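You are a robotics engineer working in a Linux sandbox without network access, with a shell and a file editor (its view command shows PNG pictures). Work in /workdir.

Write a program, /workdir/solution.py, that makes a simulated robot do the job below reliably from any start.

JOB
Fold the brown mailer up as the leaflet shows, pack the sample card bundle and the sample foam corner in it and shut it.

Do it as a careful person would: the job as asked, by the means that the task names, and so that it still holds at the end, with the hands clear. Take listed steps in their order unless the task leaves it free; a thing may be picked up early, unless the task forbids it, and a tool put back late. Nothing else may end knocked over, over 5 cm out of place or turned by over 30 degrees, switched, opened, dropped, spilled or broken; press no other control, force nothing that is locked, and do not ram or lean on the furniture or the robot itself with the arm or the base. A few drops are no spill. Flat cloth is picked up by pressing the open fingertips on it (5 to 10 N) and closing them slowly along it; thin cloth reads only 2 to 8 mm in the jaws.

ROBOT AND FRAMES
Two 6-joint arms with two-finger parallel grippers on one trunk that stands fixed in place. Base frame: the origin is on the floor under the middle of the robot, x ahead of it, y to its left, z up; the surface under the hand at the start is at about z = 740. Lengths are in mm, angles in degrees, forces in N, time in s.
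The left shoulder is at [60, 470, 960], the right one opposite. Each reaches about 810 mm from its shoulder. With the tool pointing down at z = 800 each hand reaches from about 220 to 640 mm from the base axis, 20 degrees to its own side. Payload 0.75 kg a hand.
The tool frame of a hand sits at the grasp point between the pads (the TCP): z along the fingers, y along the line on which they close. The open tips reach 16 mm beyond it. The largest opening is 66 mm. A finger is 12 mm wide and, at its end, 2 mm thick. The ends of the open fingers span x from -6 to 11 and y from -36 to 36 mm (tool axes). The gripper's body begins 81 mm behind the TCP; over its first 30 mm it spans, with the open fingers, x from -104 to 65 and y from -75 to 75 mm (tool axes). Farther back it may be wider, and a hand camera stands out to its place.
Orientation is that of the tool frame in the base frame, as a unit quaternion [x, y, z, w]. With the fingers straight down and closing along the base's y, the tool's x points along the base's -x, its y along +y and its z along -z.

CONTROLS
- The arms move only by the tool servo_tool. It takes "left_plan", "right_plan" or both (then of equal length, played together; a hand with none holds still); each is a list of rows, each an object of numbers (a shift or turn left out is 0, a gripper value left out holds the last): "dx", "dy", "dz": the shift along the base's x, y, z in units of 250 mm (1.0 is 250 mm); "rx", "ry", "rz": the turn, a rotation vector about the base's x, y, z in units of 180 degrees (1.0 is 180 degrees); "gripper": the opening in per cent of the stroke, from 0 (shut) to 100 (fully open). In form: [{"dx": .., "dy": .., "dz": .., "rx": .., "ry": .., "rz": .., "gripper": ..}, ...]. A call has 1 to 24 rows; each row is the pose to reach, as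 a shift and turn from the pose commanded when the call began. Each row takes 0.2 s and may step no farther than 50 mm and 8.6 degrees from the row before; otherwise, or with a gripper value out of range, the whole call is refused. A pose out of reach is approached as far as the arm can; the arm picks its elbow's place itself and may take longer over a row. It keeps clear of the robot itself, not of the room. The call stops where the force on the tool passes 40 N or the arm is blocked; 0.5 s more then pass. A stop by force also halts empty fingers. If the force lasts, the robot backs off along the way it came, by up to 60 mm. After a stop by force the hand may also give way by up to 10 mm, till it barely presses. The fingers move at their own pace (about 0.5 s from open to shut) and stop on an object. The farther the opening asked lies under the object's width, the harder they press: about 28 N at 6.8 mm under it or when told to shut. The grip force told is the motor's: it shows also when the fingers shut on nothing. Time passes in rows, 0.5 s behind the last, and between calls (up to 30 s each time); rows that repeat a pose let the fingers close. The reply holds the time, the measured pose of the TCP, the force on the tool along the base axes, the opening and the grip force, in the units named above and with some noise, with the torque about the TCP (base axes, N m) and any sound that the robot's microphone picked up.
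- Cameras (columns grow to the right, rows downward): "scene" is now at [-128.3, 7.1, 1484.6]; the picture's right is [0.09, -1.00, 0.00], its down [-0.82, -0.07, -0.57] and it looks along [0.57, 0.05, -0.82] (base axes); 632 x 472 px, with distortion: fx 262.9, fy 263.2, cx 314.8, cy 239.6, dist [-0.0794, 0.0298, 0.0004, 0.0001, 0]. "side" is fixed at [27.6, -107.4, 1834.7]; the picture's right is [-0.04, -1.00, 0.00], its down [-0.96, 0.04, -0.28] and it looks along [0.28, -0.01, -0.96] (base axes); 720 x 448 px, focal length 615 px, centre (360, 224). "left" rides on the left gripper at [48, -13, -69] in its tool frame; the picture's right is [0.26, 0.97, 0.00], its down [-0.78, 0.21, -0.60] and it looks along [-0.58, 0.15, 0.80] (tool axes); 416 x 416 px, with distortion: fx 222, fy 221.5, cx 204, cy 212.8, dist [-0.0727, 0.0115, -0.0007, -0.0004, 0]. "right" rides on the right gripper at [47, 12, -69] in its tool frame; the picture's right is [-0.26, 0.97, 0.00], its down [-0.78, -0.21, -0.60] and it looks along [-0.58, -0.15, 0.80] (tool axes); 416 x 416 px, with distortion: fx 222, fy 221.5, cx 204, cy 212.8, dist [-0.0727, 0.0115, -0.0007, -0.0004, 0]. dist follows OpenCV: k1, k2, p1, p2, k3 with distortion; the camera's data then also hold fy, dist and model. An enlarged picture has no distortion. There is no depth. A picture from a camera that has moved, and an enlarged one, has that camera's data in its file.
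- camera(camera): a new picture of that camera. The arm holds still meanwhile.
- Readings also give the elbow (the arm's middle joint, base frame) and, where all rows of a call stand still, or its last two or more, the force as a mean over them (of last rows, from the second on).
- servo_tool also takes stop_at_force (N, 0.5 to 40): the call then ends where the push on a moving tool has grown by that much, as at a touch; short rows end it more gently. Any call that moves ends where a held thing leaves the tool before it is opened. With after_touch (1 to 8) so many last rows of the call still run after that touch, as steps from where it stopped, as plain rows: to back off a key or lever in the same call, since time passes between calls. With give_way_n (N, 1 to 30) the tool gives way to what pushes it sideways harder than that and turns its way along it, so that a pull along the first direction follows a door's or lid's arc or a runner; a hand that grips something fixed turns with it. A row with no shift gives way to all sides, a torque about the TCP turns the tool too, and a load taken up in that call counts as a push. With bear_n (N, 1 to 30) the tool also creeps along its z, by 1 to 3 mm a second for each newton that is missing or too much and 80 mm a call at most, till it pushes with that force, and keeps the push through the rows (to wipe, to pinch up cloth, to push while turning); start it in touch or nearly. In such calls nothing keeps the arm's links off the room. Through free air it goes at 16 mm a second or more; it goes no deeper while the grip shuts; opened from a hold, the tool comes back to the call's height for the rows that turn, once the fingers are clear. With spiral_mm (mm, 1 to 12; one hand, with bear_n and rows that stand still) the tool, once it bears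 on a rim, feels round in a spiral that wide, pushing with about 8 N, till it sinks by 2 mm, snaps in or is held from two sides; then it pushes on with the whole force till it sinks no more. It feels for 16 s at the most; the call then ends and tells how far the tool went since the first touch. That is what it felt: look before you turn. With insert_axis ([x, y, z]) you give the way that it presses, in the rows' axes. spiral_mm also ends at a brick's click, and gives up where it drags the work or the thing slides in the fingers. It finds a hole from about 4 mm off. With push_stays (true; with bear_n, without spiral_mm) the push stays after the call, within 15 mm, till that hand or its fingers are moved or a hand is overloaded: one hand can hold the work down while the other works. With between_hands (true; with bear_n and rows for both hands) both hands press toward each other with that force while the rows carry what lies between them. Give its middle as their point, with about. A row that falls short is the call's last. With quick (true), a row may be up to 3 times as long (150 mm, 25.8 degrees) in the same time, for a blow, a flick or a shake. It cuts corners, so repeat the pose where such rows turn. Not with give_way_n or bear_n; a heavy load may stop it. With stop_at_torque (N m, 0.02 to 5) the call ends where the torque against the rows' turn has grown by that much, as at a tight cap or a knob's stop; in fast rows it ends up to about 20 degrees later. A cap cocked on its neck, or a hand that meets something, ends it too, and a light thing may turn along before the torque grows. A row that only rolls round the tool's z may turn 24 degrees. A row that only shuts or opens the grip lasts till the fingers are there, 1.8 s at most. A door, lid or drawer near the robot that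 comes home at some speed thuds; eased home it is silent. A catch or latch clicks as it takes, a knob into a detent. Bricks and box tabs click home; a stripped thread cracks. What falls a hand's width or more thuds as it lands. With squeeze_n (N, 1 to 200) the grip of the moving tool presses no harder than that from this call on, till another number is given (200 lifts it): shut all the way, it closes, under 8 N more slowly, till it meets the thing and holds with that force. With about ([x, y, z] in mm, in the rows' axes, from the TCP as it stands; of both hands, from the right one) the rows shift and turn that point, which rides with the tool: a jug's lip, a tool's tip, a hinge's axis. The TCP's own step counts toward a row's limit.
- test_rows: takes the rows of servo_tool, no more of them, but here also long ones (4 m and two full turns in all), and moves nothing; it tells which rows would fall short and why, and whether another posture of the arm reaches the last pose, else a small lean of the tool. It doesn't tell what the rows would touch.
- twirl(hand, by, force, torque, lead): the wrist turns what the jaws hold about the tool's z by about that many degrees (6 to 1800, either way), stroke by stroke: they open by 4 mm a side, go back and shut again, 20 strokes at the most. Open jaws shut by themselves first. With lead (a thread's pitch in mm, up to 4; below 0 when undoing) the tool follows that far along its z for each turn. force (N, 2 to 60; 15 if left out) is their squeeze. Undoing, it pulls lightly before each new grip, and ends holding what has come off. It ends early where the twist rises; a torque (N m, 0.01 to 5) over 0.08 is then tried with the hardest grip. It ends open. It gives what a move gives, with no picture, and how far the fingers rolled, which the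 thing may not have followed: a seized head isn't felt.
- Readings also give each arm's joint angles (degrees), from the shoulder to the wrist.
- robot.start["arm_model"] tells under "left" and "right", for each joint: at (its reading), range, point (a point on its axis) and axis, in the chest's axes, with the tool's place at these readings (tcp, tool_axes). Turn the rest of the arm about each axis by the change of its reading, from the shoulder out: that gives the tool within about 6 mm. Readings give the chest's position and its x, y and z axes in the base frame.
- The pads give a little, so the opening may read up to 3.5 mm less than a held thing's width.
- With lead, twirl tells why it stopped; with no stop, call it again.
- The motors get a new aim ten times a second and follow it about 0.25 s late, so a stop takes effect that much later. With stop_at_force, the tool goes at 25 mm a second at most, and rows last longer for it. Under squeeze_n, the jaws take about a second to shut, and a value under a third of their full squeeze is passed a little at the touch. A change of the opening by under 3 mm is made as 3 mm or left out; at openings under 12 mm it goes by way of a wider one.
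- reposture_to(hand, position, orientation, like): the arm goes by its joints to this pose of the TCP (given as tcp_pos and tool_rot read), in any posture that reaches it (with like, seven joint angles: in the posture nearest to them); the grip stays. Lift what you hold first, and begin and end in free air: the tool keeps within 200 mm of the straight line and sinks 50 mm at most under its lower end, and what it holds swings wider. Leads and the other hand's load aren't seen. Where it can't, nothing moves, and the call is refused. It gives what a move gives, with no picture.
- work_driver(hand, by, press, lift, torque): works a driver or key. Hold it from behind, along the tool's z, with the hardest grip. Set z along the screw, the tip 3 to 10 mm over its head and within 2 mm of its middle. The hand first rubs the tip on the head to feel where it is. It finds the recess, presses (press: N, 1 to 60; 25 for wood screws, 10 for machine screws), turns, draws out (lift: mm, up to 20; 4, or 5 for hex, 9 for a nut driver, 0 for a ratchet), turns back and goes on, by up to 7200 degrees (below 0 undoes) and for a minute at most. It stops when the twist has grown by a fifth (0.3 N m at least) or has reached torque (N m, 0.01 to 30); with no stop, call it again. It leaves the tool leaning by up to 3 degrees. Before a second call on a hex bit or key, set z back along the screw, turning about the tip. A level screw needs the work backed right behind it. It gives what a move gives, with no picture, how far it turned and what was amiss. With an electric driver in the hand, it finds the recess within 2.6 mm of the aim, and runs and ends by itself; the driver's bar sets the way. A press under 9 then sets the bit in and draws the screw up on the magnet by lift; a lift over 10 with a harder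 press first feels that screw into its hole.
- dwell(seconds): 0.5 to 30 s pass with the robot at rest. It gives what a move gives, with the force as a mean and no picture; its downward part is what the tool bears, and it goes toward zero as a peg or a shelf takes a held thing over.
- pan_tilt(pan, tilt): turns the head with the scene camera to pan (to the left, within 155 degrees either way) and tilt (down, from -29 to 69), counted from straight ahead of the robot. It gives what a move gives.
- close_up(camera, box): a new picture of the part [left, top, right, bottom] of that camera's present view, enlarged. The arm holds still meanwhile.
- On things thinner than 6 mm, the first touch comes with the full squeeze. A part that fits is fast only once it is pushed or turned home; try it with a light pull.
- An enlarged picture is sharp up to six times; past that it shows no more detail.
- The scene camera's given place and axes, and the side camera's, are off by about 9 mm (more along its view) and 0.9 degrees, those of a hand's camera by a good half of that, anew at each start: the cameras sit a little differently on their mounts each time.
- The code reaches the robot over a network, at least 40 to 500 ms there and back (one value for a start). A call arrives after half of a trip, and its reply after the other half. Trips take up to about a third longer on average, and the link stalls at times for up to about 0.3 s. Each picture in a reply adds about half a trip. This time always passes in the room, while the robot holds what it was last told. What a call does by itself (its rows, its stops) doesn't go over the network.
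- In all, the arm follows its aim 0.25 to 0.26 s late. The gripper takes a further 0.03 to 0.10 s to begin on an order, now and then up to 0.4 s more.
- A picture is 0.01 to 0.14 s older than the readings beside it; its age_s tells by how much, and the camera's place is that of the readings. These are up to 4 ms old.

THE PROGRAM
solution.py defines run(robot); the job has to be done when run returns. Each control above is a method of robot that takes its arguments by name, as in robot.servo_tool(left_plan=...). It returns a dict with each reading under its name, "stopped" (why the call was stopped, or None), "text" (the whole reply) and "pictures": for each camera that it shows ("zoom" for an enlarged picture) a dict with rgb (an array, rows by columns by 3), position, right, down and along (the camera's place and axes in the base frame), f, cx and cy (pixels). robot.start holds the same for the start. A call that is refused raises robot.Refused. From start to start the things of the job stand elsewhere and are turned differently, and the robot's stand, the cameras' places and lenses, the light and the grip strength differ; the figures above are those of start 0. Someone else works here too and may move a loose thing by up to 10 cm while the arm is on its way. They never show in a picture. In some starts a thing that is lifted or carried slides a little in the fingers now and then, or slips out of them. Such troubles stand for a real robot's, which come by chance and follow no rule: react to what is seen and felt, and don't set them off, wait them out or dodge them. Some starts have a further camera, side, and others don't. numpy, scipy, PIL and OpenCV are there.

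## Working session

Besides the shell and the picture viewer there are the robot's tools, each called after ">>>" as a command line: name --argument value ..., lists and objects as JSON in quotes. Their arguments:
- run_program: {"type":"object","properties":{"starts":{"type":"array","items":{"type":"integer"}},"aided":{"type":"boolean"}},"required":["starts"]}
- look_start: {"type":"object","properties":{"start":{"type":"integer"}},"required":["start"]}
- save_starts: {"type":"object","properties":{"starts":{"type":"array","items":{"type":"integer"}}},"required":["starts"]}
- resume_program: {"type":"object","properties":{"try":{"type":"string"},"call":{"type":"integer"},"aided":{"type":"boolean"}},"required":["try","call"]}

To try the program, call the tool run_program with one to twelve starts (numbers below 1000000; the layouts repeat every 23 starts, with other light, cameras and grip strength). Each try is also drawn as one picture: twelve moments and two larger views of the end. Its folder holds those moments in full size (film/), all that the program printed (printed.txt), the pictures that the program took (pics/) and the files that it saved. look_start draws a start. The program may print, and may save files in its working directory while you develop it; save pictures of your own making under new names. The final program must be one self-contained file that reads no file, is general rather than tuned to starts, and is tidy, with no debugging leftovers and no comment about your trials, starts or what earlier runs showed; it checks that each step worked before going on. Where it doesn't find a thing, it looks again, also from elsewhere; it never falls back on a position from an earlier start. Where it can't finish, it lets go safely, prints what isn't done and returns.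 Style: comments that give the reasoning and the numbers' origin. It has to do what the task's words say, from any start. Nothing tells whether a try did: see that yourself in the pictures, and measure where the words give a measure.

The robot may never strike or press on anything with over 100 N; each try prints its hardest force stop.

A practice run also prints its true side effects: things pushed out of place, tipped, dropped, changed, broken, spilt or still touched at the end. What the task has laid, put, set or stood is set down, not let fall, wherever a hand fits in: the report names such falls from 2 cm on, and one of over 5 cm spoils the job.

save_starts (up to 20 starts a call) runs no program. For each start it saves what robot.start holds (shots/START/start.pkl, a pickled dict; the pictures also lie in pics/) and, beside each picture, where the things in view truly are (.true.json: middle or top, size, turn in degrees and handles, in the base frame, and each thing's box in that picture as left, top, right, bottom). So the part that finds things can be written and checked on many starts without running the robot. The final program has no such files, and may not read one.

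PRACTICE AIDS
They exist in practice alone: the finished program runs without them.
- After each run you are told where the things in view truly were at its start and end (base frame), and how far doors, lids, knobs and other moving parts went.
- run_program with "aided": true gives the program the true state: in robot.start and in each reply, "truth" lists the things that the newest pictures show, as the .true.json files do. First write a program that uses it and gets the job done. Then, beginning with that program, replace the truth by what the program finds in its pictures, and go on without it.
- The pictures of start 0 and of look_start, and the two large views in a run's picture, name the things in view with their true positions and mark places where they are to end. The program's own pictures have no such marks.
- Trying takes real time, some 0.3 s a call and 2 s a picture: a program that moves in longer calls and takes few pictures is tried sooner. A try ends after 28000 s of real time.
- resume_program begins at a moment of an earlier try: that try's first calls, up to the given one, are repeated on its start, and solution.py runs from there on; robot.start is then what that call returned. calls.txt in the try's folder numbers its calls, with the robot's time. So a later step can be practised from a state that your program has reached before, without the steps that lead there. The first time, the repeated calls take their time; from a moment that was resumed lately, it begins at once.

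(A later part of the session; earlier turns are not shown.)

```bash
cd /workdir; cat src/h_fold.py
```

```text
# ---------------------------------------------------------------- folding
def flank(hand):
    """The hand leaning so far outward that the finger's flank, not its end, bears on a double wall."""
    return aim([-1.3 * SIDE[hand], 0.1, -1], [0, -1, 0])


class Folder(Hands):
    def handles(self, goal):
        """For each hand a spot and an orientation to slide the mailer by: easy here and at the goal, and far apart."""
        folds, ends, options = self.mailer.folds, (self.mailer, goal), {}
        for hand, s in SIDE.items():
            leaning = [aim([0.1, 0.45 * s, -1], camera) for camera in ([0, -s, 0], [-1, 0, 0])]
            choices = [((s * x, y, 5), R) for x, y, creases in (
                (30, 15, []), (70, 15, []), (125, -15, [f'{hand} outer']), (125, 35, [f'{hand} outer']),
                (195, 0, [f'{hand} outer', f'{hand} inner']), (115, 85, ['back']), (60, 88, ['back']), (55, 170, ['back']))
                if all(abs(folds[name]) < 8 for name in creases) for R in leaning]
            if folds[f'{hand} inner'] + folds[f'{hand} top'] > 160:
                choices = [((s * 75, -24, 65), self.mailer.axes @ flank(hand))]
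            options[hand] = [(self.comfort(hand, [self.handle_way(m, *choice) for m in ends], ends), choice) for choice in choices]

        def merit(pair):
            (left_margin, left), (right_margin, right) = pair
            apart = min((m.world(left[0]) - m.world(right[0]))[1] for m in ends)
            return min(left_margin, right_margin, (apart - 120) / 2, 12) + 0.05 * min(apart, 260)

        return [choice for _, choice in max(itertools.product(*options.values()), key=merit)]

    def handle_way(self, mailer, spot, R, lift=0, push=(0, 0, 0)):
        """A hand on a double wall turns with the mailer; a fingertip on a flat panel need not."""
        if spot[2] > 5:
            R = yawed(mailer.yaw - self.mailer.yaw) @ R
        return Way(mailer.world(spot) + lift * UP - R @ TIP, R, 0, push)

    def drag(self, goal):
        """Slides the mailer toward a place with both hands, turning it by 40 degrees at most."""
        start = self.mailer
        goal = start.toward(goal, min(1, 40 / max(abs(wrap(goal.yaw - start.yaw)), 1)))
        handles = dict(zip(HANDS, self.handles(goal)))
        self.say('drag', *[h[0] for h in handles.values()])

        def at(hand, mailer, lift=0, push=(0, 0, 0)):
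            return self.handle_way(mailer, *handles[hand], lift, push)

        self.swing(**{hand: at(hand, start, 105) for hand in HANDS})
        self.move({hand: [at(hand, start, 11)] for hand in HANDS})
        for hand in HANDS:
            self.press(hand, at(hand, start, 0, -13 * UP))
        along = {hand: at(hand, goal).p - at(hand, start).p for hand in HANDS}
        parts = np.linspace(0, 1, 2 + int(max(map(np.linalg.norm, along.values())) / 9))[1:]
        # The soft arms are led by the 3 N that the sliding takes.
        push = {hand: 3 * way / max(np.linalg.norm(way), 15) - 13 * UP for hand, way in along.items()}
        self.move({hand: [at(hand, start.toward(goal, part), 0, push[hand]) for part in parts] for hand in HANDS}, free=False)
        for hand in HANDS:
            self.shift(hand, 15 * UP, step=6, free=False)
        self.move({hand: [at(hand, goal, 105)] for hand in HANDS})
        self.rest(*HANDS)
        self.mailer = goal
        self.look()

    def place(self, goal, within=9):
        for _ in range(6):
            if self.mailer.off(goal) < within:
                return
            self.drag(goal)
        if self.mailer.off(goal) > 3 * within:
            raise Failed('the mailer could not be slid into place')

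    def grip_at(self, crease, outward, camera):
        """Poses with one fingertip at a crease and the hand tilted away from the other finger."""
        crease, outward = np.array([*crease, 4.0]), np.array([*outward, 0.0])

        def grip(tilt, opening, width=None, inset=0, lift=0, force=0):
            R = rot(np.cross(outward, UP), tilt) @ aim(-UP, camera)
            return self.way(crease - inset * outward + lift * UP, R, opening, finger(R, -outward, width or opening), -force * UP)

        return grip

    def land(self, hand, grip, inset, force, clear=0.8):
        """Stands the inner fingertip on its spot with the outer one just off the table; returns that tilt.

        The board is 3 mm thick, which is less than 3 degrees across the open hand, so the level is found by touch.
        """
        inward = self.mailer.axes.T @ (grip(0, OPEN, inset=1).p - grip(0, OPEN).p)
        spot = self.mailer.local(grip(0, OPEN, inset=inset).p + grip(0, OPEN).R @ TIP) + OPEN / 2 * inward

        def tips():
            R = self.arm[hand].pose()[1]
            return [self.where(hand, finger(R, self.mailer.axes @ inward * s, OPEN)) for s in (1, -1)]

        self.swing(**{hand: grip(-2, OPEN, inset=inset, lift=100)})
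        self.settle(hand, grip(2, OPEN, inset=inset, lift=12))
        self.press(hand, grip(2, OPEN, inset=inset, force=14))
        board = tips()[0]
        self.touch(hand, grip(-6, OPEN, inset=inset, force=9))
        wanted = np.degrees((tips()[1][2] - board[2]) / OPEN) + clear
        level, miss = wanted, (spot - board) @ inward
        for _ in range(3):
            self.arm[hand].trim = self.arm[hand].trim + self.mailer.axes @ inward * miss
            self.touch(hand, grip(level + 1, OPEN, inset=inset, lift=8))
            self.press(hand, grip(level, OPEN, inset=inset, force=force))
            inner, outer = tips()
            miss, tilt = (spot - inner) @ inward, np.degrees((outer[2] - inner[2]) / OPEN)
            self.say('landed', inner - spot, tilt, self.reply[hand + '_wrist_torque'], self.arm[hand].force)
            level += wanted - tilt
            if abs(miss) < 1.8:
                break
        return level

    def first_lift(self, hand, grip, span, tilt, force=21):
        """Bites a flat panel between its crease and its free edge, span mm away, and tilts it up.

        Only the friction of the inner fingertip holds against the squeeze, so that is limited to 0.6 of the push.
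        """
        level, shut = self.land(hand, grip, 1, force), span - 14
        self.touch(hand, *[grip(level, shut, (OPEN + span) / 2, inset=1, force=force)] * 2, steady=True, squeeze_n=0.6 * force)
        held = self.arm[hand].width
        self.say('bitten', held, self.reply[hand + '_grip_force'], self.arm[hand].force)
        if held > span - 11:
            self.touch(hand, grip(tilt, shut, held, force=0.75 * force), turn=6)
            self.say('tilted', self.arm[hand].width, self.reply[hand + '_grip_force'], self.arm[hand].force)
            # Leaning by over 40 degrees, a fingertip catches in the board and would carry it off.
            self.touch(hand, grip(25, shut, held, force=12), turn=6)
        self.shift(hand, 0 * UP, OPEN, free=False, squeeze_n=200)
        self.shift(hand, 10 * UP, free=False)
        self.go(hand, grip(25, OPEN, lift=110))

    def side_way(self, hand, u, z, lean, opening, outer=False, Y=-12, push=(0, 0, 0), lift=0):
        """A pose for a side wall: the inner (or outer) fingertip u mm out from the middle, the hand leaning outward."""
        s = SIDE[hand]
        R = aim([-s * np.tan(np.radians(lean)), 0.08, -1], [0, 1, 0])
        return self.way([s * u, Y, z], R, opening, finger(R, [s if outer else -s, 0, 0], opening), push)

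    def raise_side(self, hand):
        def at(radius, angle, opening=OPEN):
            return self.side_way(hand, HALF_X + radius * np.cos(np.radians(angle)), radius * np.sin(np.radians(angle)), 44, opening, True, Y=0)

        self.swing(**{hand: at(175, 31, 40)})
        self.go(hand, at(145, 8, 40))
        self.touch(hand, at(138, 2, 40), at(79, 3, 40), step=9)
        self.note('under')
        for part in ((at(70, 15, 40), at(58, 28, 46)), (at(52, 45, 60),), (at(52, 62), at(54, 76))):
            self.touch(hand, *part, step=6)
            self.note('raised')
        self.touch(hand, at(60, 50), at(110, 28), step=14)
        self.go(hand, at(175, 36), at(205, 46))

    def roll_side(self, hand):
        s = SIDE[hand]

        def at(u, z, lean, opening, force=0):
            R = aim([-s * np.tan(np.radians(lean)), 0.22, -1], [0, 1, 0])
            return self.way([s * u, 10, z], R, opening, finger(R, [-s, 0, 0], opening), -force * UP)

        self.swing(**{hand: at(200, 170, 1, OPEN)})
        self.go(hand, at(200, 76, 1, OPEN))
        for part in (((160, 85, 3, 66), (107, 92, 7, 66), (90, 88, 10, 66), (74, 81, 10, 66), (63, 72, 10, 66), (60, 60, 10, 66), (60, 58, 10, 44)),
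                     ((61, 51, 8, 39), (66, 46, 5, 33), (74, 45, 2, 24), (80, 46, 0, 17), (86, 47, 0, 6, 2), (89, 47, 0, 0, 5), (89, 47, 0, 0, 5), (89, 47, 0, 0, 5))):
            self.touch(hand, *[at(*p) for p in part], step=5, turn=3)
            self.note('roll %d' % part[-1][0])

    def seat_side(self, hand):
        """While one hand squeezes the double wall, the other presses its ridge down until the tabs click."""
        s, other = SIDE[hand], OTHER[hand]
        for _ in range(6):
            if self.arm[hand].width > 9:
                self.wait(1)
        middle = self.where(hand)
        lean, turn = np.radians([70, 35])
        fingers = [s * np.sin(lean) * np.cos(turn), np.sin(lean) * np.sin(turn), -np.cos(lean)]
        R = rot(fingers, 12 * s) @ aim(fingers, -UP)

        def at(back, lift, force=0):
            return self.way([middle[0] + 7 * s, middle[1] - 48, 75 + lift] - back * R[:, 2], R, 0, push=-force * UP)

        self.reposture(other, at(120, 30).p, at(120, 30).R, -1)
        self.go(other, at(50, 10), at(0, 9), step=20)
        self.note('over')
        clicks = self.clicks
        self.press(other, at(0, 0, 8))
        self.touch(other, at(0, -1, 26))
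        p, grip = self.arm[hand].pose(self.arm[hand].wanted)
        self.touch(hand, *[Way(p, grip, 0, -7 * UP)] * 3, squeeze_n=9)
        self.foot(hand, 'eased')
        self.touch(hand, *[Way(p, grip, 20)] * 3, squeeze_n=200)
        for force in (26, 31):
            if self.clicks > clicks:
                break
            self.touch(other, at(0, -3, force))
            self.foot(hand, 'pressed %d' % force)
        self.shift(other, 7 * UP, step=6, free=False)
        self.go(other, at(50, 6), at(120, 30))
        self.reposture(other, REST[other], DOWN)

    def hook_lid(self):
        """One finger slides under the lifted wing and raises the lid far enough for the hand to get behind it."""
        def at(X, angle, lean=44, height=1.5):
            a = np.radians(angle)
            R = rot([1, 0, 0], 0.4 * angle) @ aim([np.tan(np.radians(lean)), 0, -1], [0, 1, 0])
            return self.way([X, HALF_Y + 122 * np.cos(a), height + 122 * np.sin(a)], R, 40, finger(R, [-1, 0, 0], 40))

        self.swing(left=at(-200, 0, height=100))
        self.go('left', at(-160, 0, height=14))
        self.touch('left', at(-150, 0), at(-108, 0), step=9)
        self.note('under')
        self.touch('left', at(-98, 8, 48), at(-92, 20, 55), at(-90, 35, 60), at(-90, 57, 60), step=9)
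        self.note('hooked')
        self.touch('left', at(-92, 32, 60), at(-125, 12, 52), step=14)
        self.go('left', at(-190, 14, 52), at(-220, 14, 52, 70))

    def fold_back(self):
        def at(angle, radius, back, X=-56, force=0):
            a = np.radians(angle)
            return self.way([X, HALF_Y + radius * np.cos(a), 1.5 + radius * np.sin(a)], aim(-np.array(back), -UP), 0,
                            push=force * np.array([0, -np.sin(a), np.cos(a)]))

        low, flat, steep = (-0.75, 0.38, 0.55), (-0.85, 0.45, 0.28), (-0.65, 0.55, 0.52)
        self.swing(left=at(29, 220, low, -150))
        self.go('left', at(8, 190, low, -115))
        self.touch('left', at(8.3, 177, low, -66), step=10)
        self.note('in')
        self.touch('left', at(20, 172, flat), at(33, 150, flat), at(45, 110, flat, force=1), at(58, 82, flat, force=1),
                   at(70, 68, flat, -50, 2), step=12)
        self.note('70')
        self.touch('left', at(85, 55, steep, -25, 3), at(100, 52, steep, -5, 4), at(114, 50, steep, 0, 6), at(128, 50, steep, 0, 10))
        self.note('over')
        self.touch('left', at(110, 51, steep, 0), at(85, 55, steep, -20), at(52, 60, steep), step=12)
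        self.go('left', at(45, 150, steep, -200))

    def raise_front(self, hand):
        """Shuts the hand over the lifted wall, whose edge rides up the outer finger; True if it did."""
        grip = self.grip_at((SIDE[hand] * 48, -HALF_Y), (0, -1), [SIDE[hand], 0, 0])
        self.swing(**{hand: grip(-1, OPEN, inset=3, lift=110)})
        self.settle(hand, grip(-1, OPEN, inset=3, lift=45))
        self.press(hand, grip(-1, OPEN, inset=3, force=10))
        self.touch(hand, *[grip(-1, w, inset=3, force=10) for w in (58, 50, 40, 30, 20, 12)])
        self.note('shut %.0f' % self.reply[hand + '_grip_force'])
        stood = self.arm[hand].width < 25
        if stood:
            self.touch(hand, grip(15, 12, inset=3, force=10))
        self.touch(hand, grip(0, 60, inset=6, lift=8), step=10)
        self.go(hand, grip(0, 60, inset=6, lift=100))
        return stood

    def overfold_front(self, hand):
        s = SIDE[hand]
        R = aim([-0.1 * s, 0.28, -1], [s, 0, 0])

        def at(angle, radius=50, force=0):
            a = np.radians(angle)
            return self.way([35 * s, -HALF_Y - radius * np.cos(a), 1.5 + radius * np.sin(a)], R, 0, push=force * np.array([0, np.sin(a), np.cos(a)]))

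        self.swing(**{hand: at(60, 140)})
        self.go(hand, at(50, 100), at(29, 64))
        self.touch(hand, at(33, 54), at(45, 42, 1), at(70, 42, 1), at(100, 47, 3), at(130, force=5), step=8)
        self.note('130')
        self.touch(hand, at(143, force=13), at(154, force=24), step=3)
        self.note('152')
        self.touch(hand, at(140), at(110), at(80), at(60), step=14)
        self.go(hand, at(70, 140))

    def fold_front_ear(self, hand):
        """Sweeps the ear round with the inner face of one finger, low down, until it lies against the wall."""
        s = SIDE[hand]

        def at(angle, radius=40, z=10, opening=34):
            a, roll = np.radians([angle, np.clip(angle, -30, 90)])
            ahead = np.array([-s * np.sin(roll), np.cos(roll), 0])
            lean = np.interp(angle, [45, 95, 150], [-0.14, 0, 0.42])
            R = aim([0, -lean, -1], [s * np.cos(roll), np.sin(roll), 0])
            return self.way([s * (90 + radius * np.cos(a)), radius * np.sin(a) - HALF_Y, z], R, opening, finger(R, -ahead, opening))

        self.swing(**{hand: at(-62, 42, 110, 50)})
        self.go(hand, at(-62, 42, 14, 50), step=20)
        self.touch(hand, *[at(a) for a in (-30, 0, 30, 60)], step=7, turn=7)
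        self.note('60')
        self.touch(hand, *[at(a) for a in (90, 115, 140)], step=7, turn=7)
        self.note('140')
        self.touch(hand, at(160, 42), at(182, 42))
        self.note('174')
        self.touch(hand, at(145), at(115), at(90), at(65), step=12, turn=8)
        self.go(hand, at(65, 40, 110))

    def fold_back_ear(self, hand):
        s = SIDE[hand]

        def at(angle, radius=42, up=18, lift=0):
            lean = np.interp(angle, [90, 160], [0, 1])
            R = aim([-s * (0.8 - 0.45 * lean), 0.12 * lean, -1], [s, 0, 0])
            return self.way(self.mailer.but({f'{hand} back ear': angle}).on(f'{hand} back ear', s * (90 + radius), HALF_Y + up) + lift * UP, R, 0)

        def point(X, Y, z):
            return self.way([s * X, Y, z], aim([-s * 0.8, 0, -1], [s, 0, 0]), 0)

        self.swing(**{hand: point(230, 92, 110)})
        self.go(hand, point(175, 92, 14))
        self.touch(hand, point(134, 90, 10), step=10)
        self.touch(hand, *[at(a, 44, 12) for a in (0, 25, 50)])
        self.note('50')
        self.touch(hand, *[at(a) for a in (75, 100, 125)])
        self.note('125')
        self.touch(hand, at(150))
        self.note('150')
        self.touch(hand, at(115), at(90), at(60, 50), step=12, turn=8)
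        self.go(hand, at(45, 75, lift=85))

    def clamp_ear(self, hand):
        """Grips a back ear and presses it down on the base: that stands the back wall upright and pins the mailer."""
        s, ear = SIDE[hand], f'{hand} back ear'
        now = self.mailer.folds['back']

        def at(wall, opening, lift=0, force=0):
            point = self.mailer.but({'back': wall, ear: 90}).on(ear, s * 123, HALF_Y + 22)
            R = aim([0, np.interp(wall, [55, 90], [0.05, 0.27]), -1], [0, 1, 0])
            return self.way(point + lift * UP, R, opening, push=-force * UP)

        self.swing(**{hand: at(now, 50, 90)})
        self.go(hand, at(now, 50), step=20)
        self.touch(hand, at(now, 0), at(now, 0), at(now, 0), steady=True)
        self.note('gripped')
        self.touch(hand, *[at(wall, 0, force=force) for wall, force in zip(np.linspace(now, 92, 4)[1:], (3, 6, 14))])
        self.note('clamped')

    def hold_edge(self, hand, Y, force):
        """Bears on a double wall's outer edge with the flank lying flat, clear of the lid and its wings."""
        s = SIDE[hand]
        self.hold(hand, (s * 89, Y, 68), aim([-2.45 * s, 0, -1], [0, -1, 0]), force)

    def hold_wall(self, hand, Y, force):
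        """Bears on a double wall with the finger's flank; its thin end would cut into the narrow top strip."""
        s = SIDE[hand]
        self.hold(hand, (s * 75, Y, 65), flank(hand), force)

    def wing_way(self, hand, angle, radius, opening, z=104, force=0):
        """The front fingertip on a circle round the wing's crease, which moves forward as the lid gives."""
        s, a = SIDE[hand], np.radians(angle)
        R = aim([-1.8 * s, 0, -1], [s, 0, 0])
        Y = HALF_Y - np.interp(angle, [0, 30, 60, 100], [0, 6, 6, 0]) - radius * np.sin(a)
        return self.way([s * (82 + radius * np.cos(a)), Y, z], R, opening, finger(R, [0, -1, 0], opening), -force * UP)

    def pinch_wing(self, hand):
        """One finger sweeps the wing round while the other stays behind the lid; then they pinch the two flat."""
        def at(*place):
            return self.wing_way(hand, *place)

        self.swing(**{hand: at(-10, 130, 0, 200)})
        self.go(hand, at(-20, 75, 0, 130), at(-28, 42, 0))
        self.follow(hand, at(0, 38, 0), at(25, 38, 22), at(45, 38, 36), at(65, 38, 48), at(85, 38, 54), at(108, 38, 54), at(132, 38, 48))
        self.note('132')
        self.arm[hand].trim = self.arm[hand].trim / 2
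        self.touch(hand, at(155, 37, 26), *[at(175, 37, 0)] * 3, step=9)
        self.shift(hand, 0 * UP, free=False)
        self.note('pinched')

    def release_wing(self, hand):
        def at(*place):
            return self.wing_way(hand, *place)

        self.arm[hand].trim = np.zeros(3)
        self.touch(hand, at(172, 37, 12), at(150, 40, 32), at(120, 48, 60), at(85, 56, 66), step=14)
        self.go(hand, at(30, 110, 66, 170))

    @staticmethod
    def lid_spot(hand, lid, flap, reach):
        """The place on the outside of the flap (reach > 0) or of the lid (reach < 0), counted from their crease."""
        a, b = np.radians([lid, lid + flap * (reach > 0)])
        return np.array([SIDE[hand] * 15, HALF_Y - 109.5 * np.sin(a) - reach * np.sin(b) + 1.5 * np.cos(b),
                         64.4 + 109.5 * np.cos(a) + reach * np.cos(b) + 1.5 * np.sin(b)])

    def lid_way(self, hand, point, lean, opening, front=True, force=0):
        """The front (or back) fingertip at a point; high up the hand leans toward its shoulder to stay in reach."""
        s = SIDE[hand]
        R = aim([-s * np.interp(point[2], [90, 160], [0.2, 0.6]), np.tan(np.radians(lean)), -1], [s, 0, 0])
        return self.way(point, R, opening, finger(R, [0, -1 if front else 1, 0], opening), -force * UP)

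    def fold_flap(self, hand):
        def at(flap, reach=42, lean=0):
            return self.lid_way(hand, self.lid_spot(hand, 3, flap, reach), lean, 0)

        self.swing(**{hand: at(0, 85)})
        self.go(hand, at(-20, 75), at(-28, 46), step=25)
        self.follow(hand, *[at(flap) for flap in (0, 25, 50, 75)])
        self.note('75')
        self.follow(hand, at(97, 40, 5), at(118, 40, 12))
        self.note('118')
        self.arm[hand].trim = np.zeros(3)
        self.touch(hand, at(90), at(60, 46), step=14)
        self.go(hand, at(45, 90))

    def shut_lid(self, hand):
        """The front finger bends the flap and leads the lid down; the back finger then cradles the lid against it."""
        def spot(*place):
            return self.lid_spot(hand, *place)

        def at(*place):
            return self.lid_way(hand, *place)

        def cradle(lid, flap, reach, back):
            point = spot(lid, flap, reach)
            gap = spot(lid, flap, -back) - point
            return at(point, np.degrees(np.arctan2(gap[2], gap[1])), min(np.linalg.norm(gap), OPEN))

        lid, flap = self.mailer.folds['lid'], self.mailer.folds['flap']
        self.swing(**{hand: at(spot(lid, flap, 42) + 55 * UP, -5, 54)})
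        self.go(hand, at(spot(lid, flap - 15, 48), -8, 54), step=25)
        self.follow(hand, at(spot(lid + 3, 85, 40), -10, 54), at(spot(lid + 2, 104, 40), -12, 49))
        self.note('0/104')
        self.follow(hand, cradle(lid + 4, 112, 39, 30), cradle(max(lid + 4, 22), 113, 38, 33))
        self.note('22/113')
        self.follow(hand, cradle(36, 115, 38, 40), cradle(50, 118, 38, 48))
        self.note('50/118')
        self.follow(hand, cradle(58, 118, 36, 48), cradle(67, 112, 28, 48))
        self.note('67/112')
        self.touch(hand, at(spot(72, 0, -42), 0, OPEN, False, 2), at(spot(80, 0, -40), -5, OPEN, False, 4))
        self.note('80')
        self.touch(hand, at(spot(90, 0, -38), -5, OPEN, False, 12))
        self.note('90')
        self.touch(hand, at(spot(90, 0, -38) + 25 * UP, -5, OPEN, False))
        self.go(hand, at(spot(90, 0, -38) + 110 * UP, -5, OPEN, False))
```

```bash
cd /workdir; cat src/j_job.py
```

```text
# ---------------------------------------------------------------- the job
class Job(Packer):
    def work_place(self, x, y, yaw, footholds):
        """The place nearest to x, y at which the fingertips find the table under the given spots of the mailer."""
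        def cost(place):
            short = 6 - depth_in(self.room.table, place.world([(*spot, 0) for spot in footholds])).min()
            return 20 * max(short, 0) + 2 * abs(place.x - x) + abs(place.y - y)

        return min((Mailer(x + dx, y + dy, yaw) for dx in range(0, 31, 10) for dy in range(-100, 1, 10)), key=cost)

    @staticmethod
    def swept(stations):
        """Points of the flat blank's outline as it is slid through some places."""
        corners = np.vstack([panel['outline'] for panel in PANELS.values()])
        corners = np.c_[corners, np.zeros(len(corners))]
        return np.vstack([a.toward(b, part).world(corners) for a, b in zip(stations, stations[1:]) for part in np.linspace(0.15, 1, 7)])

    def route(self, goal):
        """Places to slide the blank through so that its lid passes the leaflet."""
        start = self.mailer
        routes = [[goal]] + [[Mailer(start.x, y, yaw), goal] for y in (goal.y, goal.y + 45) for yaw in (start.yaw, goal.yaw)]
        return max(routes, key=lambda route: min(self.room.off_leaflet(self.swept([start] + route)), 10) - 2 * len(route))

    def clear(self):
        for hand in HANDS:
            if self.arm[hand].push.any():
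                self.let_go(hand)
        self.rest(*HANDS)

    def crease(self, name, least, expected, place, act, tries=3):
        """Works a crease, with the mailer in its place, until it is seen to stay folded by at least so much."""
        while self.mailer.folds[name] < least:
            if tries == 0:
                raise Failed(f'the {name} panel does not stay folded')
            tries -= 1
            self.place(place)
            act()
            self.clear()
            self.look(expected, [name])

    def loosen(self, name, least, most, hand, place, crease, outward, camera, span):
        """Lifts a flat panel toward most degrees, again and again, until it stays off the table by least."""
        def act():
            self.first_lift(hand, self.grip_at(crease, outward, camera), span, min(54, most - max(self.mailer.folds[name], 0)))

        self.crease(name, least, {name: least + 5}, place, act, 6)

    def make_space(self):
        self.for_back = self.work_place(338, 112, -65, [(60, -120), (-150, 178)])
        self.for_front = self.work_place(395, 10, -90, [(-232, -26), (232, -26), (-125, -95), (125, -95)])
        self.for_box = self.work_place(345, self.for_front.y, -90, [(-235, 0), (235, 0)])
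        self.for_ears = Mailer(self.for_box.x - 7, self.for_box.y, -94)
        route = self.route(self.for_back)
        lying = self.swept([self.mailer] + route)
        later = self.swept([self.for_back, self.for_front, self.for_box])
        for name in PACKING:
            self.put_aside(name, np.vstack([lying, later[later[:, 0] < 540]]))
        self.look()
        for place in self.route(self.for_back)[:-1]:
            self.place(place, 25)

    def raise_back_wall(self):
        def act():
            self.hold('right', (75, -41), aim([-0.75, 0, -1], [0, -1, 0]), 20)
            if self.mailer.folds['back'] < 16:
                self.hook_lid()
            self.fold_back()

        # The front wall's first lift needs the room that the lid will take.
        self.loosen('front', 22, 68, 'left', self.for_back, (60, -HALF_Y), (0, -1), [-1, 0, 0], 63)
        self.loosen('left wing', 10, 45, 'left', self.for_back, (-82, 178), (-1, 0), [0, 1, 0], 56)
        self.crease('back', 44, {'back': 58}, self.for_back, act)

    def raise_front_wall(self):
        def act():
            self.hold('right', (76, 20), aim([-0.75, 0.05, -1], [1, 0, 0]), 19)
            if self.mailer.folds['front'] > 42 or self.raise_front('left'):
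                self.overfold_front('left')

        # So do the first lifts of the inner walls need the room that the ears will take.
        for hand, s in SIDE.items():
            self.loosen(f'{hand} inner', 14, 60, hand, self.for_front, (s * 163.1, -26), (s, 0), [0, -1, 0], 63)
        self.crease('front', 72, {'front': 84, 'left front ear': -30, 'right front ear': -30}, self.for_front, act)

    def fold_ears(self):
        beside_left = ((-75, 30), aim([0.75, 0, -1], [-0.87, -0.5, 0]))
        for hand, wall, place, fold, holder in (
                ('left', 'front', self.for_front, self.fold_front_ear, ((66, 5), aim([-0.7, 0, -1], [1, 0, 0]))),
                ('right', 'front', self.for_front, self.fold_front_ear, beside_left),
                ('right', 'back', self.for_ears, self.fold_back_ear, beside_left),
                ('left', 'back', self.for_ears, self.fold_back_ear, ((20, 0), aim([-0.2, 0, -1], [-1, 0, 0])))):
            ear = f'{hand} {wall} ear'
            self.crease(ear, 68, {ear: 86}, place, lambda: (self.hold(OTHER[hand], *holder, 20), fold(hand)))

    def nudge_front(self):
        """Stands the front wall upright, so that its ear lies inside the side wall's reach."""
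        R = aim([-0.2, 0.3, -1], [0, -1, 0])
        self.swing(right=self.way([55, -90, 120], R, 0))
        self.go('right', self.way([55, -88, 48], R))
        self.touch('right', self.way([55, -60, 48], R, push=(0, 3, 0)))
        self.touch('right', self.way([55, -88, 48], R))
        self.go('right', self.way([70, -90, 130], R))

    def build_side(self, hand):
        outer, top, inner = (f'{hand} {part}' for part in ('outer', 'top', 'inner'))
        for _ in range(3):
            self.place(self.for_front)
            if hand == 'right':
                if self.mailer.folds[outer] < 20:
                    self.hold('left', (-12, 0), aim([0.22, 0, -1], [1, -0.2, 0]), 22)
                    self.raise_side(hand)
                    self.clear()
                    self.look({outer: 36}, [outer, 'back'])
                self.clamp_ear('left')
                self.nudge_front()
                self.roll_side(hand)
                self.shift('left', 0 * UP, 30)
                self.shift('left', [0, -25, 110])
            else:
                self.hold('right', (46, 2), aim([-0.22, 0.28, -1], [0, 1, 0]), 24)
                if self.mailer.folds[outer] < 20:
                    self.raise_side(hand)
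                self.roll_side(hand)
                self.shift('right', [4, 0, 14], step=6, free=False)
                self.shift('right', [25, -15, 75])
                self.shift('right', [60, -40, 20])
            self.seat_side(hand)
            self.shift(hand, 0 * UP, OPEN)
            self.shift(hand, [0, -20, 90])
            self.rest(*HANDS)
            upright = dict.fromkeys((outer, top, inner, 'front', 'back', f'{hand} front ear', f'{hand} back ear'), 90)
            self.look(upright, [outer])
            if self.mailer.folds[outer] > 78:
                self.hold_wall(hand, -10, 24)
                self.clear()
                return self.look(upright)
            self.look({top: 32, inner: 74}, [outer])
        raise Failed(f'the {hand} wall is not locked')

    def pack_both(self):
        self.place(self.for_box)
        self.make_room(self.pack('card bundle'))
        self.lift_off('left')
        self.pack('foam corner')
        self.lift_off('right')
        self.look()

    def crease_lid(self):
        def right_wing():
            self.hold_wall('left', -20, 20)
            self.pinch_wing('right')
            self.release_wing('right')

        def left_wing_and_flap():
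            self.hold_wall('right', -20, 20)
            self.pinch_wing('left')
            self.touch('left', Way(*self.arm['left'].pose(), 0, -7 * UP))
            self.let_go('right')
            self.fold_flap('right')
            self.rest('right')
            self.release_wing('left')

        self.crease('right wing', 80, {'right wing': 93}, self.for_box, right_wing)
        self.crease('flap', 48, {'left wing': 95, 'flap': 64}, self.for_box, left_wing_and_flap)

    def shut(self):
        self.crease('lid', 80, {'lid': 90, 'flap': 90}, self.for_box, lambda: (self.hold_edge('left', -10, 18), self.shut_lid('right')))

    def stages(self):
        return [('cal', self.prepare), ('space', self.make_space), ('back', self.raise_back_wall), ('front', self.raise_front_wall),
                ('ears', self.fold_ears), ('right', lambda: self.build_side('right')), ('left', lambda: self.build_side('left')),
                ('packed', self.pack_both), ('wings', self.crease_lid), ('shut', self.shut)]
```

```bash
cd /workdir; cat src/a_geom.py src/b_model.py src/d_arm.py src/g_hands.py
```

```text
import itertools
import re

import cv2
import numpy as np
from scipy.optimize import least_squares
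from scipy.spatial.transform import Rotation

HANDS = ('left', 'right')
SIDE = {'left': -1, 'right': 1}      # sign of the mailer's X on that hand's side
OTHER = {'left': 'right', 'right': 'left'}
# All work is done in the base frame lowered onto the table top.
TABLE = np.array([0.0, 0.0, 740.0])


class Failed(Exception):
    """A step could not be done; the text says which."""


def unit(v):
    v = np.asarray(v, float)
    return v / np.linalg.norm(v)


def spin(vector):
    """Rotation matrix of a rotation vector in radians."""
    return cv2.Rodrigues(np.asarray(vector, float))[0]


def rot(axis, degrees):
    return spin(unit(axis) * np.radians(degrees))


def turn_between(R0, R1):
    return Rotation.from_matrix(R1 @ R0.T).as_rotvec()


def yawed(degrees):
    return rot([0, 0, 1], degrees)


def aim(fingers, camera):
    """Tool orientation with the fingers along one direction and the camera side (+x) toward another."""
    z = unit(fingers)
    y = unit(np.cross(z, camera))
    return np.c_[np.cross(y, z), y, z]


def wrap(degrees, period=360):
    return (degrees + period / 2) % period - period / 2


# ---------------------------------------------------------------- the mailer
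# Mailer frame: origin under the middle of the base, X along it to the right, Y toward the lid.
BOARD = 3.0
HALF_X, HALF_Y = 93.2, 56.6          # creases of the side walls and of the front and back wall


def make_panels():
    """The flat blank's panels: parent, crease and outline in mm; 'cut' lists the free edges."""
    panels = {}

    def add(name, parent, crease, outward, outline, cut):
        panels[name] = dict(parent=parent, crease=np.array([*crease, BOARD / 2]),
                            axis=np.cross([*outward, 0], [0, 0, 1.0]), outline=np.array(outline, float), cut=cut)

    def arc(x, y, r, first, last, n):
        return [(x + r * np.cos(a), y + r * np.sin(a)) for a in np.radians(np.linspace(first, last, n))]

    add('base', None, (0, 0), (1, 0), [(-93.2, -56.6), (93.2, -56.6), (93.2, 56.6), (-93.2, 56.6)], [])
    add('front', 'base', (0, -56.6), (0, -1),
        [(-90, -56.6), (-90, -119)] + arc(0, -119, 11, 180, 0, 5) + [(90, -119), (90, -56.6)], range(1, 7))
    add('back', 'base', (0, 56.6), (0, 1), [(90, 56.6), (90, 119.5), (-90, 119.5), (-90, 56.6)], [])
    add('lid', 'back', (0, 119.5), (0, 1), [(82, 119.5), (82, 229), (-82, 229), (-82, 119.5)], [])
    add('flap', 'lid', (0, 229), (0, 1),
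        [(78, 229)] + arc(58, 267, 20, 0, 90, 4) + arc(-58, 267, 20, 90, 180, 4) + [(-78, 229)], range(9))
    for hand, s in SIDE.items():
        def add_side(name, parent, x, outline, cut):
            add(f'{hand} {name}', parent, (s * x, 0), (s, 0), [(s * a, b) for a, b in outline], cut)

        add_side('outer', 'base', 93.2, [(93.2, -58), (156.3, -58), (156.3, 58), (93.2, 58)], [0, 2])
        add_side('top', f'{hand} outer', 156.3, [(156.3, -54), (163.1, -54), (163.1, 54), (156.3, 54)], [])
        add_side('inner', f'{hand} top', 163.1,
                 [(163.1, -54)] + [(225.4, y) for y in (-51, -42, -18, 18, 42, 51)] + [(163.1, 54)], [0, 1, 3, 5, 6])
        for t, wall in ((-1, 'front'), (1, 'back')):
            add_side(f'{wall} ear', wall, 90,
                     [(90, t * 59.5), (143, t * 59.5), (143, t * 101), (118, t * 115), (90, t * 117)], range(4))
        add_side('wing', 'lid', 82,
                 [(82, 121.5), (100, 126), (116, 136), (129, 151), (137, 168), (137, 203), (82, 223)], range(6))
    return panels


PANELS = make_panels()


class Mailer:
    """Where the mailer lies and how far each crease is folded (degrees, inward)."""

    def __init__(self, x, y, yaw, folds=None):
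        self.x, self.y, self.yaw = x, y, yaw
        self.folds = {name: 0.0 for name in PANELS if name != 'base'} | (folds or {})

    def but(self, folds=None):
        return Mailer(self.x, self.y, self.yaw, self.folds | (folds or {}))

    def toward(self, goal, part):
        return Mailer(self.x + part * (goal.x - self.x), self.y + part * (goal.y - self.y),
                      self.yaw + part * wrap(goal.yaw - self.yaw), self.folds)

    def off(self, other):
        """The larger of the shift and of what the turn makes at the side walls, in mm."""
        return max(np.hypot(other.x - self.x, other.y - self.y), 120 * np.radians(abs(wrap(other.yaw - self.yaw))))

    @property
    def axes(self):
        return yawed(self.yaw)

    def world(self, point):
        return np.asarray(point, float) @ self.axes.T + [self.x, self.y, 0]

    def local(self, point):
        return (np.asarray(point, float) - [self.x, self.y, 0]) @ self.axes

    def placed(self):
        """For each panel the rotation and shift that carry it from the flat blank into the room."""
        out = {'base': (self.axes, np.array([self.x, self.y, 0.0]))}
        for name, fold in self.folds.items():
            panel = PANELS[name]
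            R, t = out[panel['parent']]
            Q = spin(panel['axis'] * np.radians(fold))
            out[name] = (R @ Q, t + R @ (panel['crease'] - Q @ panel['crease']))
        return out

    def on(self, name, x, y):
        """Mailer-frame place of the point of a panel that lies at x, y in the flat blank."""
        R, t = self.placed()[name]
        return self.local(R @ [x, y, BOARD / 2] + t)


# ---------------------------------------------------------------- the arms
JOINTS = [0, 1, 3, 4, 5, 6]          # the third of the seven readings is a fixed joint
OPEN = 66.0
TIP = np.array([2.5, 0.0, 16.0])     # middle between the finger ends, in the tool frame
# The soft joints: degrees of give for each N m, and the usual size of three causes of lag with how much they vary:
# a constant, a sag for each N m of gravity, and friction (which at the shoulder grows with the load).
GIVE = np.radians([0.75, 0.26, 0.27, 0.7, 0.55, 0.7])
USUAL_LAG = np.radians([[0, 0, 0.25], [0.35, 0.09, 0.6], [0, 0.19, 0.55], [0, 0.4, 0.23], [0, 0.3, 0.25], [0, 0, 0.38]])
LAG_SPREAD = np.radians([0.3, 0.05, 0.12])
LAG_NOISE = np.radians(0.25)


class Way:
    """A pose of the TCP to pass through, the opening (None keeps it) and the force to exert there."""

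    def __init__(self, p, R, opening=None, push=(0, 0, 0)):
        self.p, self.R, self.opening, self.push = np.asarray(p, float), R, opening, np.asarray(push, float)


class Arm:
    """One arm's kinematics, the errors of its readings, and how its soft joints lag behind their command."""

    def __init__(self, hand, start):
        model, chest = start['arm_model'][hand], np.array(start['chest position']) - TABLE
        self.hand = hand
        self.rest = np.radians(np.array(model['at'])[JOINTS])
        self.limits = np.radians(np.array(model['range'])[JOINTS])
        self.points = np.array(model['point'])[JOINTS] + chest
        self.axes = np.array([unit(a) for a in np.array(model['axis'])[JOINTS]])
        self.tcp = np.array(model['tcp']) + chest
        self.tool = Rotation.from_matrix(np.array(model['tool_axes']).T).as_matrix()
        self.errors = np.zeros(18)       # joint zeros; shift and turn of the arm's foot; the same of its camera
        self.lag_terms, self.lag_doubt = USUAL_LAG.copy(), np.array([np.diag(LAG_SPREAD ** 2)] * 6)
        self.read(start)
        self.wanted, self.command, self.heading = self.q, self.q, np.zeros(6)
        self.opening, self.push, self.synced = OPEN, np.zeros(3), False
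        self.trim = np.zeros(3)          # a local correction of the aim

    def read(self, reply):
        self.q = np.radians(np.array(reply[self.hand + '_joint angles'])[JOINTS])
        self.force = np.array(reply[self.hand + '_force'])
        self.width = reply[self.hand + '_gripper_width']

    def chain(self, q):
        """TCP, tool axes, joint places and joint axes as the robot itself reckons them."""
        R, t, points, axes = np.eye(3), np.zeros(3), [], []
        for point, axis, angle in zip(self.points, self.axes, q - self.rest):
            points.append(R @ point + t)
            axes.append(R @ axis)
            Q = spin(axis * angle)
            R, t = R @ Q, t + R @ (point - Q @ point)
        return R @ self.tcp + t, R @ self.tool, np.array(points), np.array(axes)

    def pose(self, q=None, errors=None):
        """The true TCP and tool axes at these joint readings."""
        errors = self.errors if errors is None else errors
        p, R = self.chain((self.q if q is None else q) + errors[:6])[:2]
        Q = spin(errors[9:12])
        return self.points[1] + errors[6:9] + Q @ (p - self.points[1]), Q @ R

    def solve(self, p, R, q, limited=True):
        """Joint readings near q for a true pose, or None where it is out of reach."""
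        for _ in range(40):
            p1, R1 = self.pose(q)
            miss = np.r_[p - p1, 200 * turn_between(R1, R)]      # 200 mm: from the wrist to the TCP
            if np.abs(miss).max() < 0.05:
                return q if not limited or ((q > self.limits[:, 0]) & (q < self.limits[:, 1])).all() else None
            tcp, _, points, axes = self.chain(q + self.errors[:6])
            J = np.r_[np.cross(axes, tcp - points).T, 200 * axes.T]
            step = np.linalg.solve(J.T @ J + 4 * np.eye(6), J.T @ miss)
            q = q + step * min(1, 0.4 / np.abs(step).max())
        return None

    def posture(self, p, R, bend=1):
        """The posture for a pose: elbow up, and the wrist bent downward (1) or upward (-1)."""
        away = p - self.points[0]
        waist = np.arctan2(away[1], away[0]) * np.sign(self.axes[0, 2])
        q = self.solve(p, R, np.r_[waist, np.radians([10, 100, 0, 70, 0])], limited=False)
        if q is None:
            return None
        if wrap(q[4], 2 * np.pi) * bend < 0:
            q = q * [1, 1, 1, 1, -1, 1] + [0, 0, 0, np.pi, 0, np.pi]
        return self.solve(p, R, wrap(q, 2 * np.pi))

    def load(self, q):
        """Gravity's torque on the joints, from rough link masses (kg); only its change with posture matters."""
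        p, R, points, axes = self.chain(q)
        masses = ((0.8, 1, 0.3 * points[1] + 0.7 * points[2]), (0.55, 2, 0.4 * points[2] + 0.6 * points[3]),
                  (0.4, 3, 0.4 * points[3] + 0.6 * points[4]), (0.85, 5, p - 110 * R[:, 2]))
        torque = np.zeros(6)
        for mass, last, centre in masses:
            torque[:last + 1] += mass * (axes * np.cross(centre - points, [0, 0, -0.00981])).sum(1)[:last + 1]
        return torque

    def lag_causes(self, q, heading):
        load = self.load(q)
        return np.c_[np.ones(6), load, -heading * np.array([1, 0.08 + 0.142 * abs(load[1]), 1, 1, 1, 1])]

    def lag(self, q, heading):
        """Reading minus command in free air, for joints that last moved in the given senses."""
        return (self.lag_terms * self.lag_causes(q, heading)).sum(1)

    def learn(self, joints):
        """Refines the lag terms of these joints with the lag now read (a Kalman update)."""
        causes, surprise = self.lag_causes(self.q, self.heading), self.q - self.command - self.lag(self.q, self.heading)
        for k in np.flatnonzero(joints):
            gain = self.lag_doubt[k] @ causes[k] / (causes[k] @ self.lag_doubt[k] @ causes[k] + LAG_NOISE ** 2)
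            self.lag_terms[k] += gain * np.clip(surprise[k], -3 * LAG_NOISE, 3 * LAG_NOISE)
            self.lag_doubt[k] -= np.outer(gain, causes[k] @ self.lag_doubt[k])

    def lead(self, q, push):
        """How far the joints must be commanded beyond q for the fingertips to exert a force."""
        p, R, points, axes = self.chain(q)
        return GIVE * (np.cross(axes, p + R @ TIP - points) @ push) / 1000


def between(pose0, pose1, step, turn, least=1):
    """Evenly spaced poses after pose0 up to pose1, at most step mm and turn degrees apart."""
    (p0, R0), (p1, R1) = pose0, pose1
    v = turn_between(R0, R1)
    n = int(max(1, least, np.ceil(np.linalg.norm(p1 - p0) / step), np.ceil(np.degrees(np.linalg.norm(v)) / turn)))
    return [(p0 + (p1 - p0) * i / n, spin(v * i / n) @ R0) for i in range(1, n + 1)]


class Arms:
    """Moves both arms along true poses; each joint is commanded ahead by its sag and friction."""

    def __init__(self, robot):
        self.robot = robot
        self.arm = {hand: Arm(hand, robot.start) for hand in HANDS}
        self.reply = robot.start

    clicks = 0

    def take(self, reply):
        self.reply = reply
        self.clicks += str(reply.get('heard', '')).count('click')
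        for arm in self.arm.values():
            arm.read(reply)
        return reply

    def reposture(self, hand, p, R, bend=1):
        """Goes to a pose by the robot's own joint move; after this the command is known in absolute terms."""
        arm = self.arm[hand]
        q = arm.posture(p, R, bend)
        if q is None:
            raise Failed(f'the {hand} arm does not reach {np.round(p + TABLE)}')
        command = q - arm.lag(q, 0)
        p, R = arm.chain(command)[:2]
        self.take(self.robot.reposture_to(hand=hand, position=(p + TABLE).tolist(), orientation=Rotation.from_matrix(R).as_quat().tolist(),
                                          like=np.insert(np.degrees(command), 2, 0).tolist()))
        arm.command, arm.wanted, arm.push, arm.trim, arm.synced = command, q, np.zeros(3), np.zeros(3), True

    def rows(self, commands):
        """Rows for the first commands, as many as one call takes, and how many commands are done after each."""
        plans, done = {hand: [] for hand in commands}, []
        begin = last = {hand: self.arm[hand].chain(self.arm[hand].command)[:2] for hand in commands}
        for i in range(max(map(len, commands.values()))):
            now = {hand: path[min(i, len(path) - 1)] for hand, path in commands.items()}
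            poses = {hand: self.arm[hand].chain(q)[:2] for hand, (q, _) in now.items()}
            steps = {hand: between(last[hand], poses[hand], 49, 8.5) for hand in commands}
            count = max(map(len, steps.values()))
            if len(done) + count > 24:
                break
            for hand, (p0, R0) in begin.items():
                for p, R in steps[hand] + steps[hand][-1:] * (count - len(steps[hand])):
                    values = np.r_[(p - p0) / 250, turn_between(R0, R) / np.pi]
                    plans[hand].append(dict(zip(('dx', 'dy', 'dz', 'rx', 'ry', 'rz'), values.tolist())))
                    if now[hand][1] is not None:
                        plans[hand][-1]['gripper'] = float(100 * now[hand][1] / OPEN)
            done += [i] * (count - 1) + [i + 1]
            last = poses
        return {hand + '_plan': plan for hand, plan in plans.items()}, done

    def play(self, commands, carrying=False, **options):
        """Sends lists of (joint command, opening); returns False if the robot was stopped on the way."""
        moving = list(commands)
        while True:
            plans, done = self.rows(commands)
            stopped = self.take(self.robot.servo_tool(**plans, **options))['stopped']
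            row = re.search(r'row (\d+)', stopped or '')
            count = max(1, done[min(int(row[1]), len(done)) - 1] if row else done[-1])
            for hand, path in commands.items():
                arm = self.arm[hand]
                arm.command = path[:count][-1][0]
                arm.opening = next((g for _, g in path[:count][::-1] if g is not None), arm.opening)
            if not stopped and count >= max(map(len, commands.values())):
                return True
            commands = {hand: path[count:] or path[-1:] for hand, path in commands.items()}
            if not stopped:
                continue
            # A stop resets the commands of both arms, so a hand that holds still has to take up its push again.
            still = {hand: [(arm.command, None)] * 2 for hand, arm in self.arm.items() if hand not in moving}
            for arm in self.arm.values():
                arm.command, arm.synced = arm.q - arm.lag(arm.q, 0), False
            commands |= still
            # A panel that slides along the fingers is also reported as a lost load; that is no reason to stop.
            if carrying or 'left the tool' not in stopped:
                for hand in moving:
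                    self.arm[hand].wanted, self.arm[hand].push = self.arm[hand].q, np.zeros(3)
                if still:
                    self.play(still)
                return False

    def move(self, ways, step=40, turn=7, free=True, steady=False, **options):
        """Moves hands through lists of Ways, in rows of step mm and turn degrees; free says that nothing is touched."""
        commands, ends = {}, {}
        for hand, way in ways.items():
            arm, commands[hand] = self.arm[hand], []
            q, heading, push, run = arm.wanted, arm.heading, arm.push, np.zeros(6)
            last, goal = arm.pose(q), q + arm.lead(q, push)
            for point in way:
                p, next_push = point.p + arm.trim, point.push
                # A push grows by 4 N a row at most, so that the lagging arm lands softly.
                poses = between(last, (p, point.R), step, turn, np.ceil(np.abs(next_push - push).max() / 4))
                for pose, force in zip(poses, np.linspace(push, next_push, len(poses) + 1)[1:]):
                    q = arm.solve(*pose, q)
                    if q is None:
                        raise Failed(f'the {hand} arm does not reach {np.round(pose[0] + TABLE)}')
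                    change = q + arm.lead(q, force) - goal
                    goal = goal + change
                    heading = heading if steady else np.clip(heading + change / np.radians(0.08), -1, 1)
                    run = np.where(run * change >= 0, run, 0) + change
                    commands[hand].append((goal - arm.lag(q, heading), point.opening))
                last, push = (p, point.R), next_push
            ends[hand] = q, heading, push, run
        if not self.play(commands, **options):
            return False
        for hand, (q, heading, push, run) in ends.items():
            arm = self.arm[hand]
            arm.wanted, arm.heading, arm.push = q, heading, push
            if free and arm.synced and not push.any():
                # Only a joint that has run clear of its sticking range tells anything about its lag.
                arm.learn(np.abs(run) > np.radians(0.7))
        return True


# ---------------------------------------------------------------- simple moves
UP = np.array([0.0, 0.0, 1.0])


def finger(R, toward, opening):
    """The end of the finger that lies toward a direction, in the tool frame."""
    return TIP + [0, np.sign(R[:, 1] @ toward) * opening / 2, 0]


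class Hands(Cell):
    """Moves that the steps of the job are made of; places are in the mailer's frame."""

    def way(self, point, R, opening=None, tip=TIP, push=(0, 0, 0)):
        R = self.mailer.axes @ R
        return Way(self.mailer.world(point) - R @ tip, R, opening, self.mailer.axes @ push)

    def where(self, hand, tip=TIP):
        p, R = self.arm[hand].pose()
        return self.mailer.local(p + R @ tip)

    def comfort(self, hand, ways, mailers=None):
        """The worst margin along some poses: to the room and the mailer in mm, and to the joints' limits and singular bends."""
        arm, worst = self.arm[hand], 30
        edges = [edge_points(m, self.overview.position)[0][::3] for m in mailers or [self.mailer]]
        q = arm.posture(ways[0].p, ways[0].R)
        for way, near in zip(ways, itertools.cycle(edges)):
            q = None if q is None else arm.solve(way.p, way.R, q)
            if q is None:
                return -np.inf
            angles = np.degrees(q)
            worst = min(worst, self.room.clearance(way) - 8, off_hand(way, near) - 14,
                        abs(angles[4]) - 8, angles[2] - 35, 152 - angles[2], 170 - np.abs(angles[[3, 5]]).max())
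        return worst

    def go(self, hand, *ways, **options):
        return self.move({hand: ways}, **options)

    def touch(self, hand, *ways, step=6, turn=4, **options):
        """A slow move in contact."""
        return self.move({hand: ways}, step=step, turn=turn, free=False, **options)

    def wait(self, seconds):
        self.take(self.robot.dwell(seconds=seconds))

    def swing(self, **goals):
        """Takes hands through free air by their joints, never lower than the lower end of the way."""
        ways = {}
        for hand, goal in goals.items():
            arm = self.arm[hand]
            arm.trim = np.zeros(3)
            q = arm.posture(goal.p, goal.R)
            if q is None:
                raise Failed(f'the {hand} arm does not reach {np.round(goal.p + TABLE)}')
            count = 1 + int(np.abs(q - arm.wanted).max() / np.radians(4.5))
            poses = [arm.pose(between_q) for between_q in np.linspace(arm.wanted, q, count + 1)]
            floor = min(poses[0][0][2], goal.p[2])
            ways[hand] = [Way([*p[:2], max(p[2], floor)], R, goal.opening) for p, R in poses[1:]]
        return self.move(ways, step=48, turn=8.4)

    def shift(self, hand, by, opening=None, **options):
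        """Ends any push and moves straight from where the hand is."""
        arm = self.arm[hand]
        p, R = arm.pose()
        arm.wanted, arm.trim = arm.q, np.zeros(3)
        return self.go(hand, Way(p + self.mailer.axes @ by, R, opening), **options)

    def rest(self, *hands):
        self.swing(**{hand: Way(REST[hand], DOWN) for hand in hands})
        for hand in hands:
            if not self.arm[hand].synced:
                self.reposture(hand, REST[hand], DOWN)

    def settle(self, hand, way, within=0.8):
        """Goes to a pose in free air and trims the aim until the fingertips stand over it."""
        arm = self.arm[hand]
        for attempt in range(4):
            self.go(hand, way, free=attempt == 0)
            p, R = arm.pose()
            miss = (way.p + way.R @ TIP - p - R @ TIP) * [1, 1, 0]
            if np.abs(miss).max() < within:
                break
            arm.trim = arm.trim + miss

    def follow(self, hand, *ways, step=9, give=20):
        """A slow move against a light load: what the soft arm lags behind is added to its aim, up to give mm."""
        arm = self.arm[hand]
        for way in ways:
            for _ in range(3):
                self.touch(hand, way, step=step, turn=6)
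                p, R = arm.pose()
                miss = way.p + way.R @ TIP - p - R @ TIP
                arm.trim = arm.trim + 0.7 * miss
                arm.trim *= give / max(give, np.linalg.norm(arm.trim))
                if np.linalg.norm(miss) < 3.5:
                    break

    def press(self, hand, way):
        """Comes down on a surface and bears on it."""
        return self.touch(hand, *[Way(way.p, way.R, way.opening)] * 2, way, step=4)

    def hold(self, hand, point, R, force=20):
        """Pins the mailer to the table with the shut fingertips."""
        point, back = np.array([*point, 6.0][:3]), -R[:, 2]
        self.swing(**{hand: self.way(point + 50 * back + 75 * UP, R, 0)})
        self.go(hand, self.way(point + 12 * UP, R))
        self.press(hand, self.way(point, R, push=-force * UP))

    def let_go(self, hand):
        self.shift(hand, 12 * UP, step=6, free=False)
        back = -self.mailer.axes.T @ self.arm[hand].pose()[1][:, 2]
        self.shift(hand, 50 * back + 65 * UP)
```

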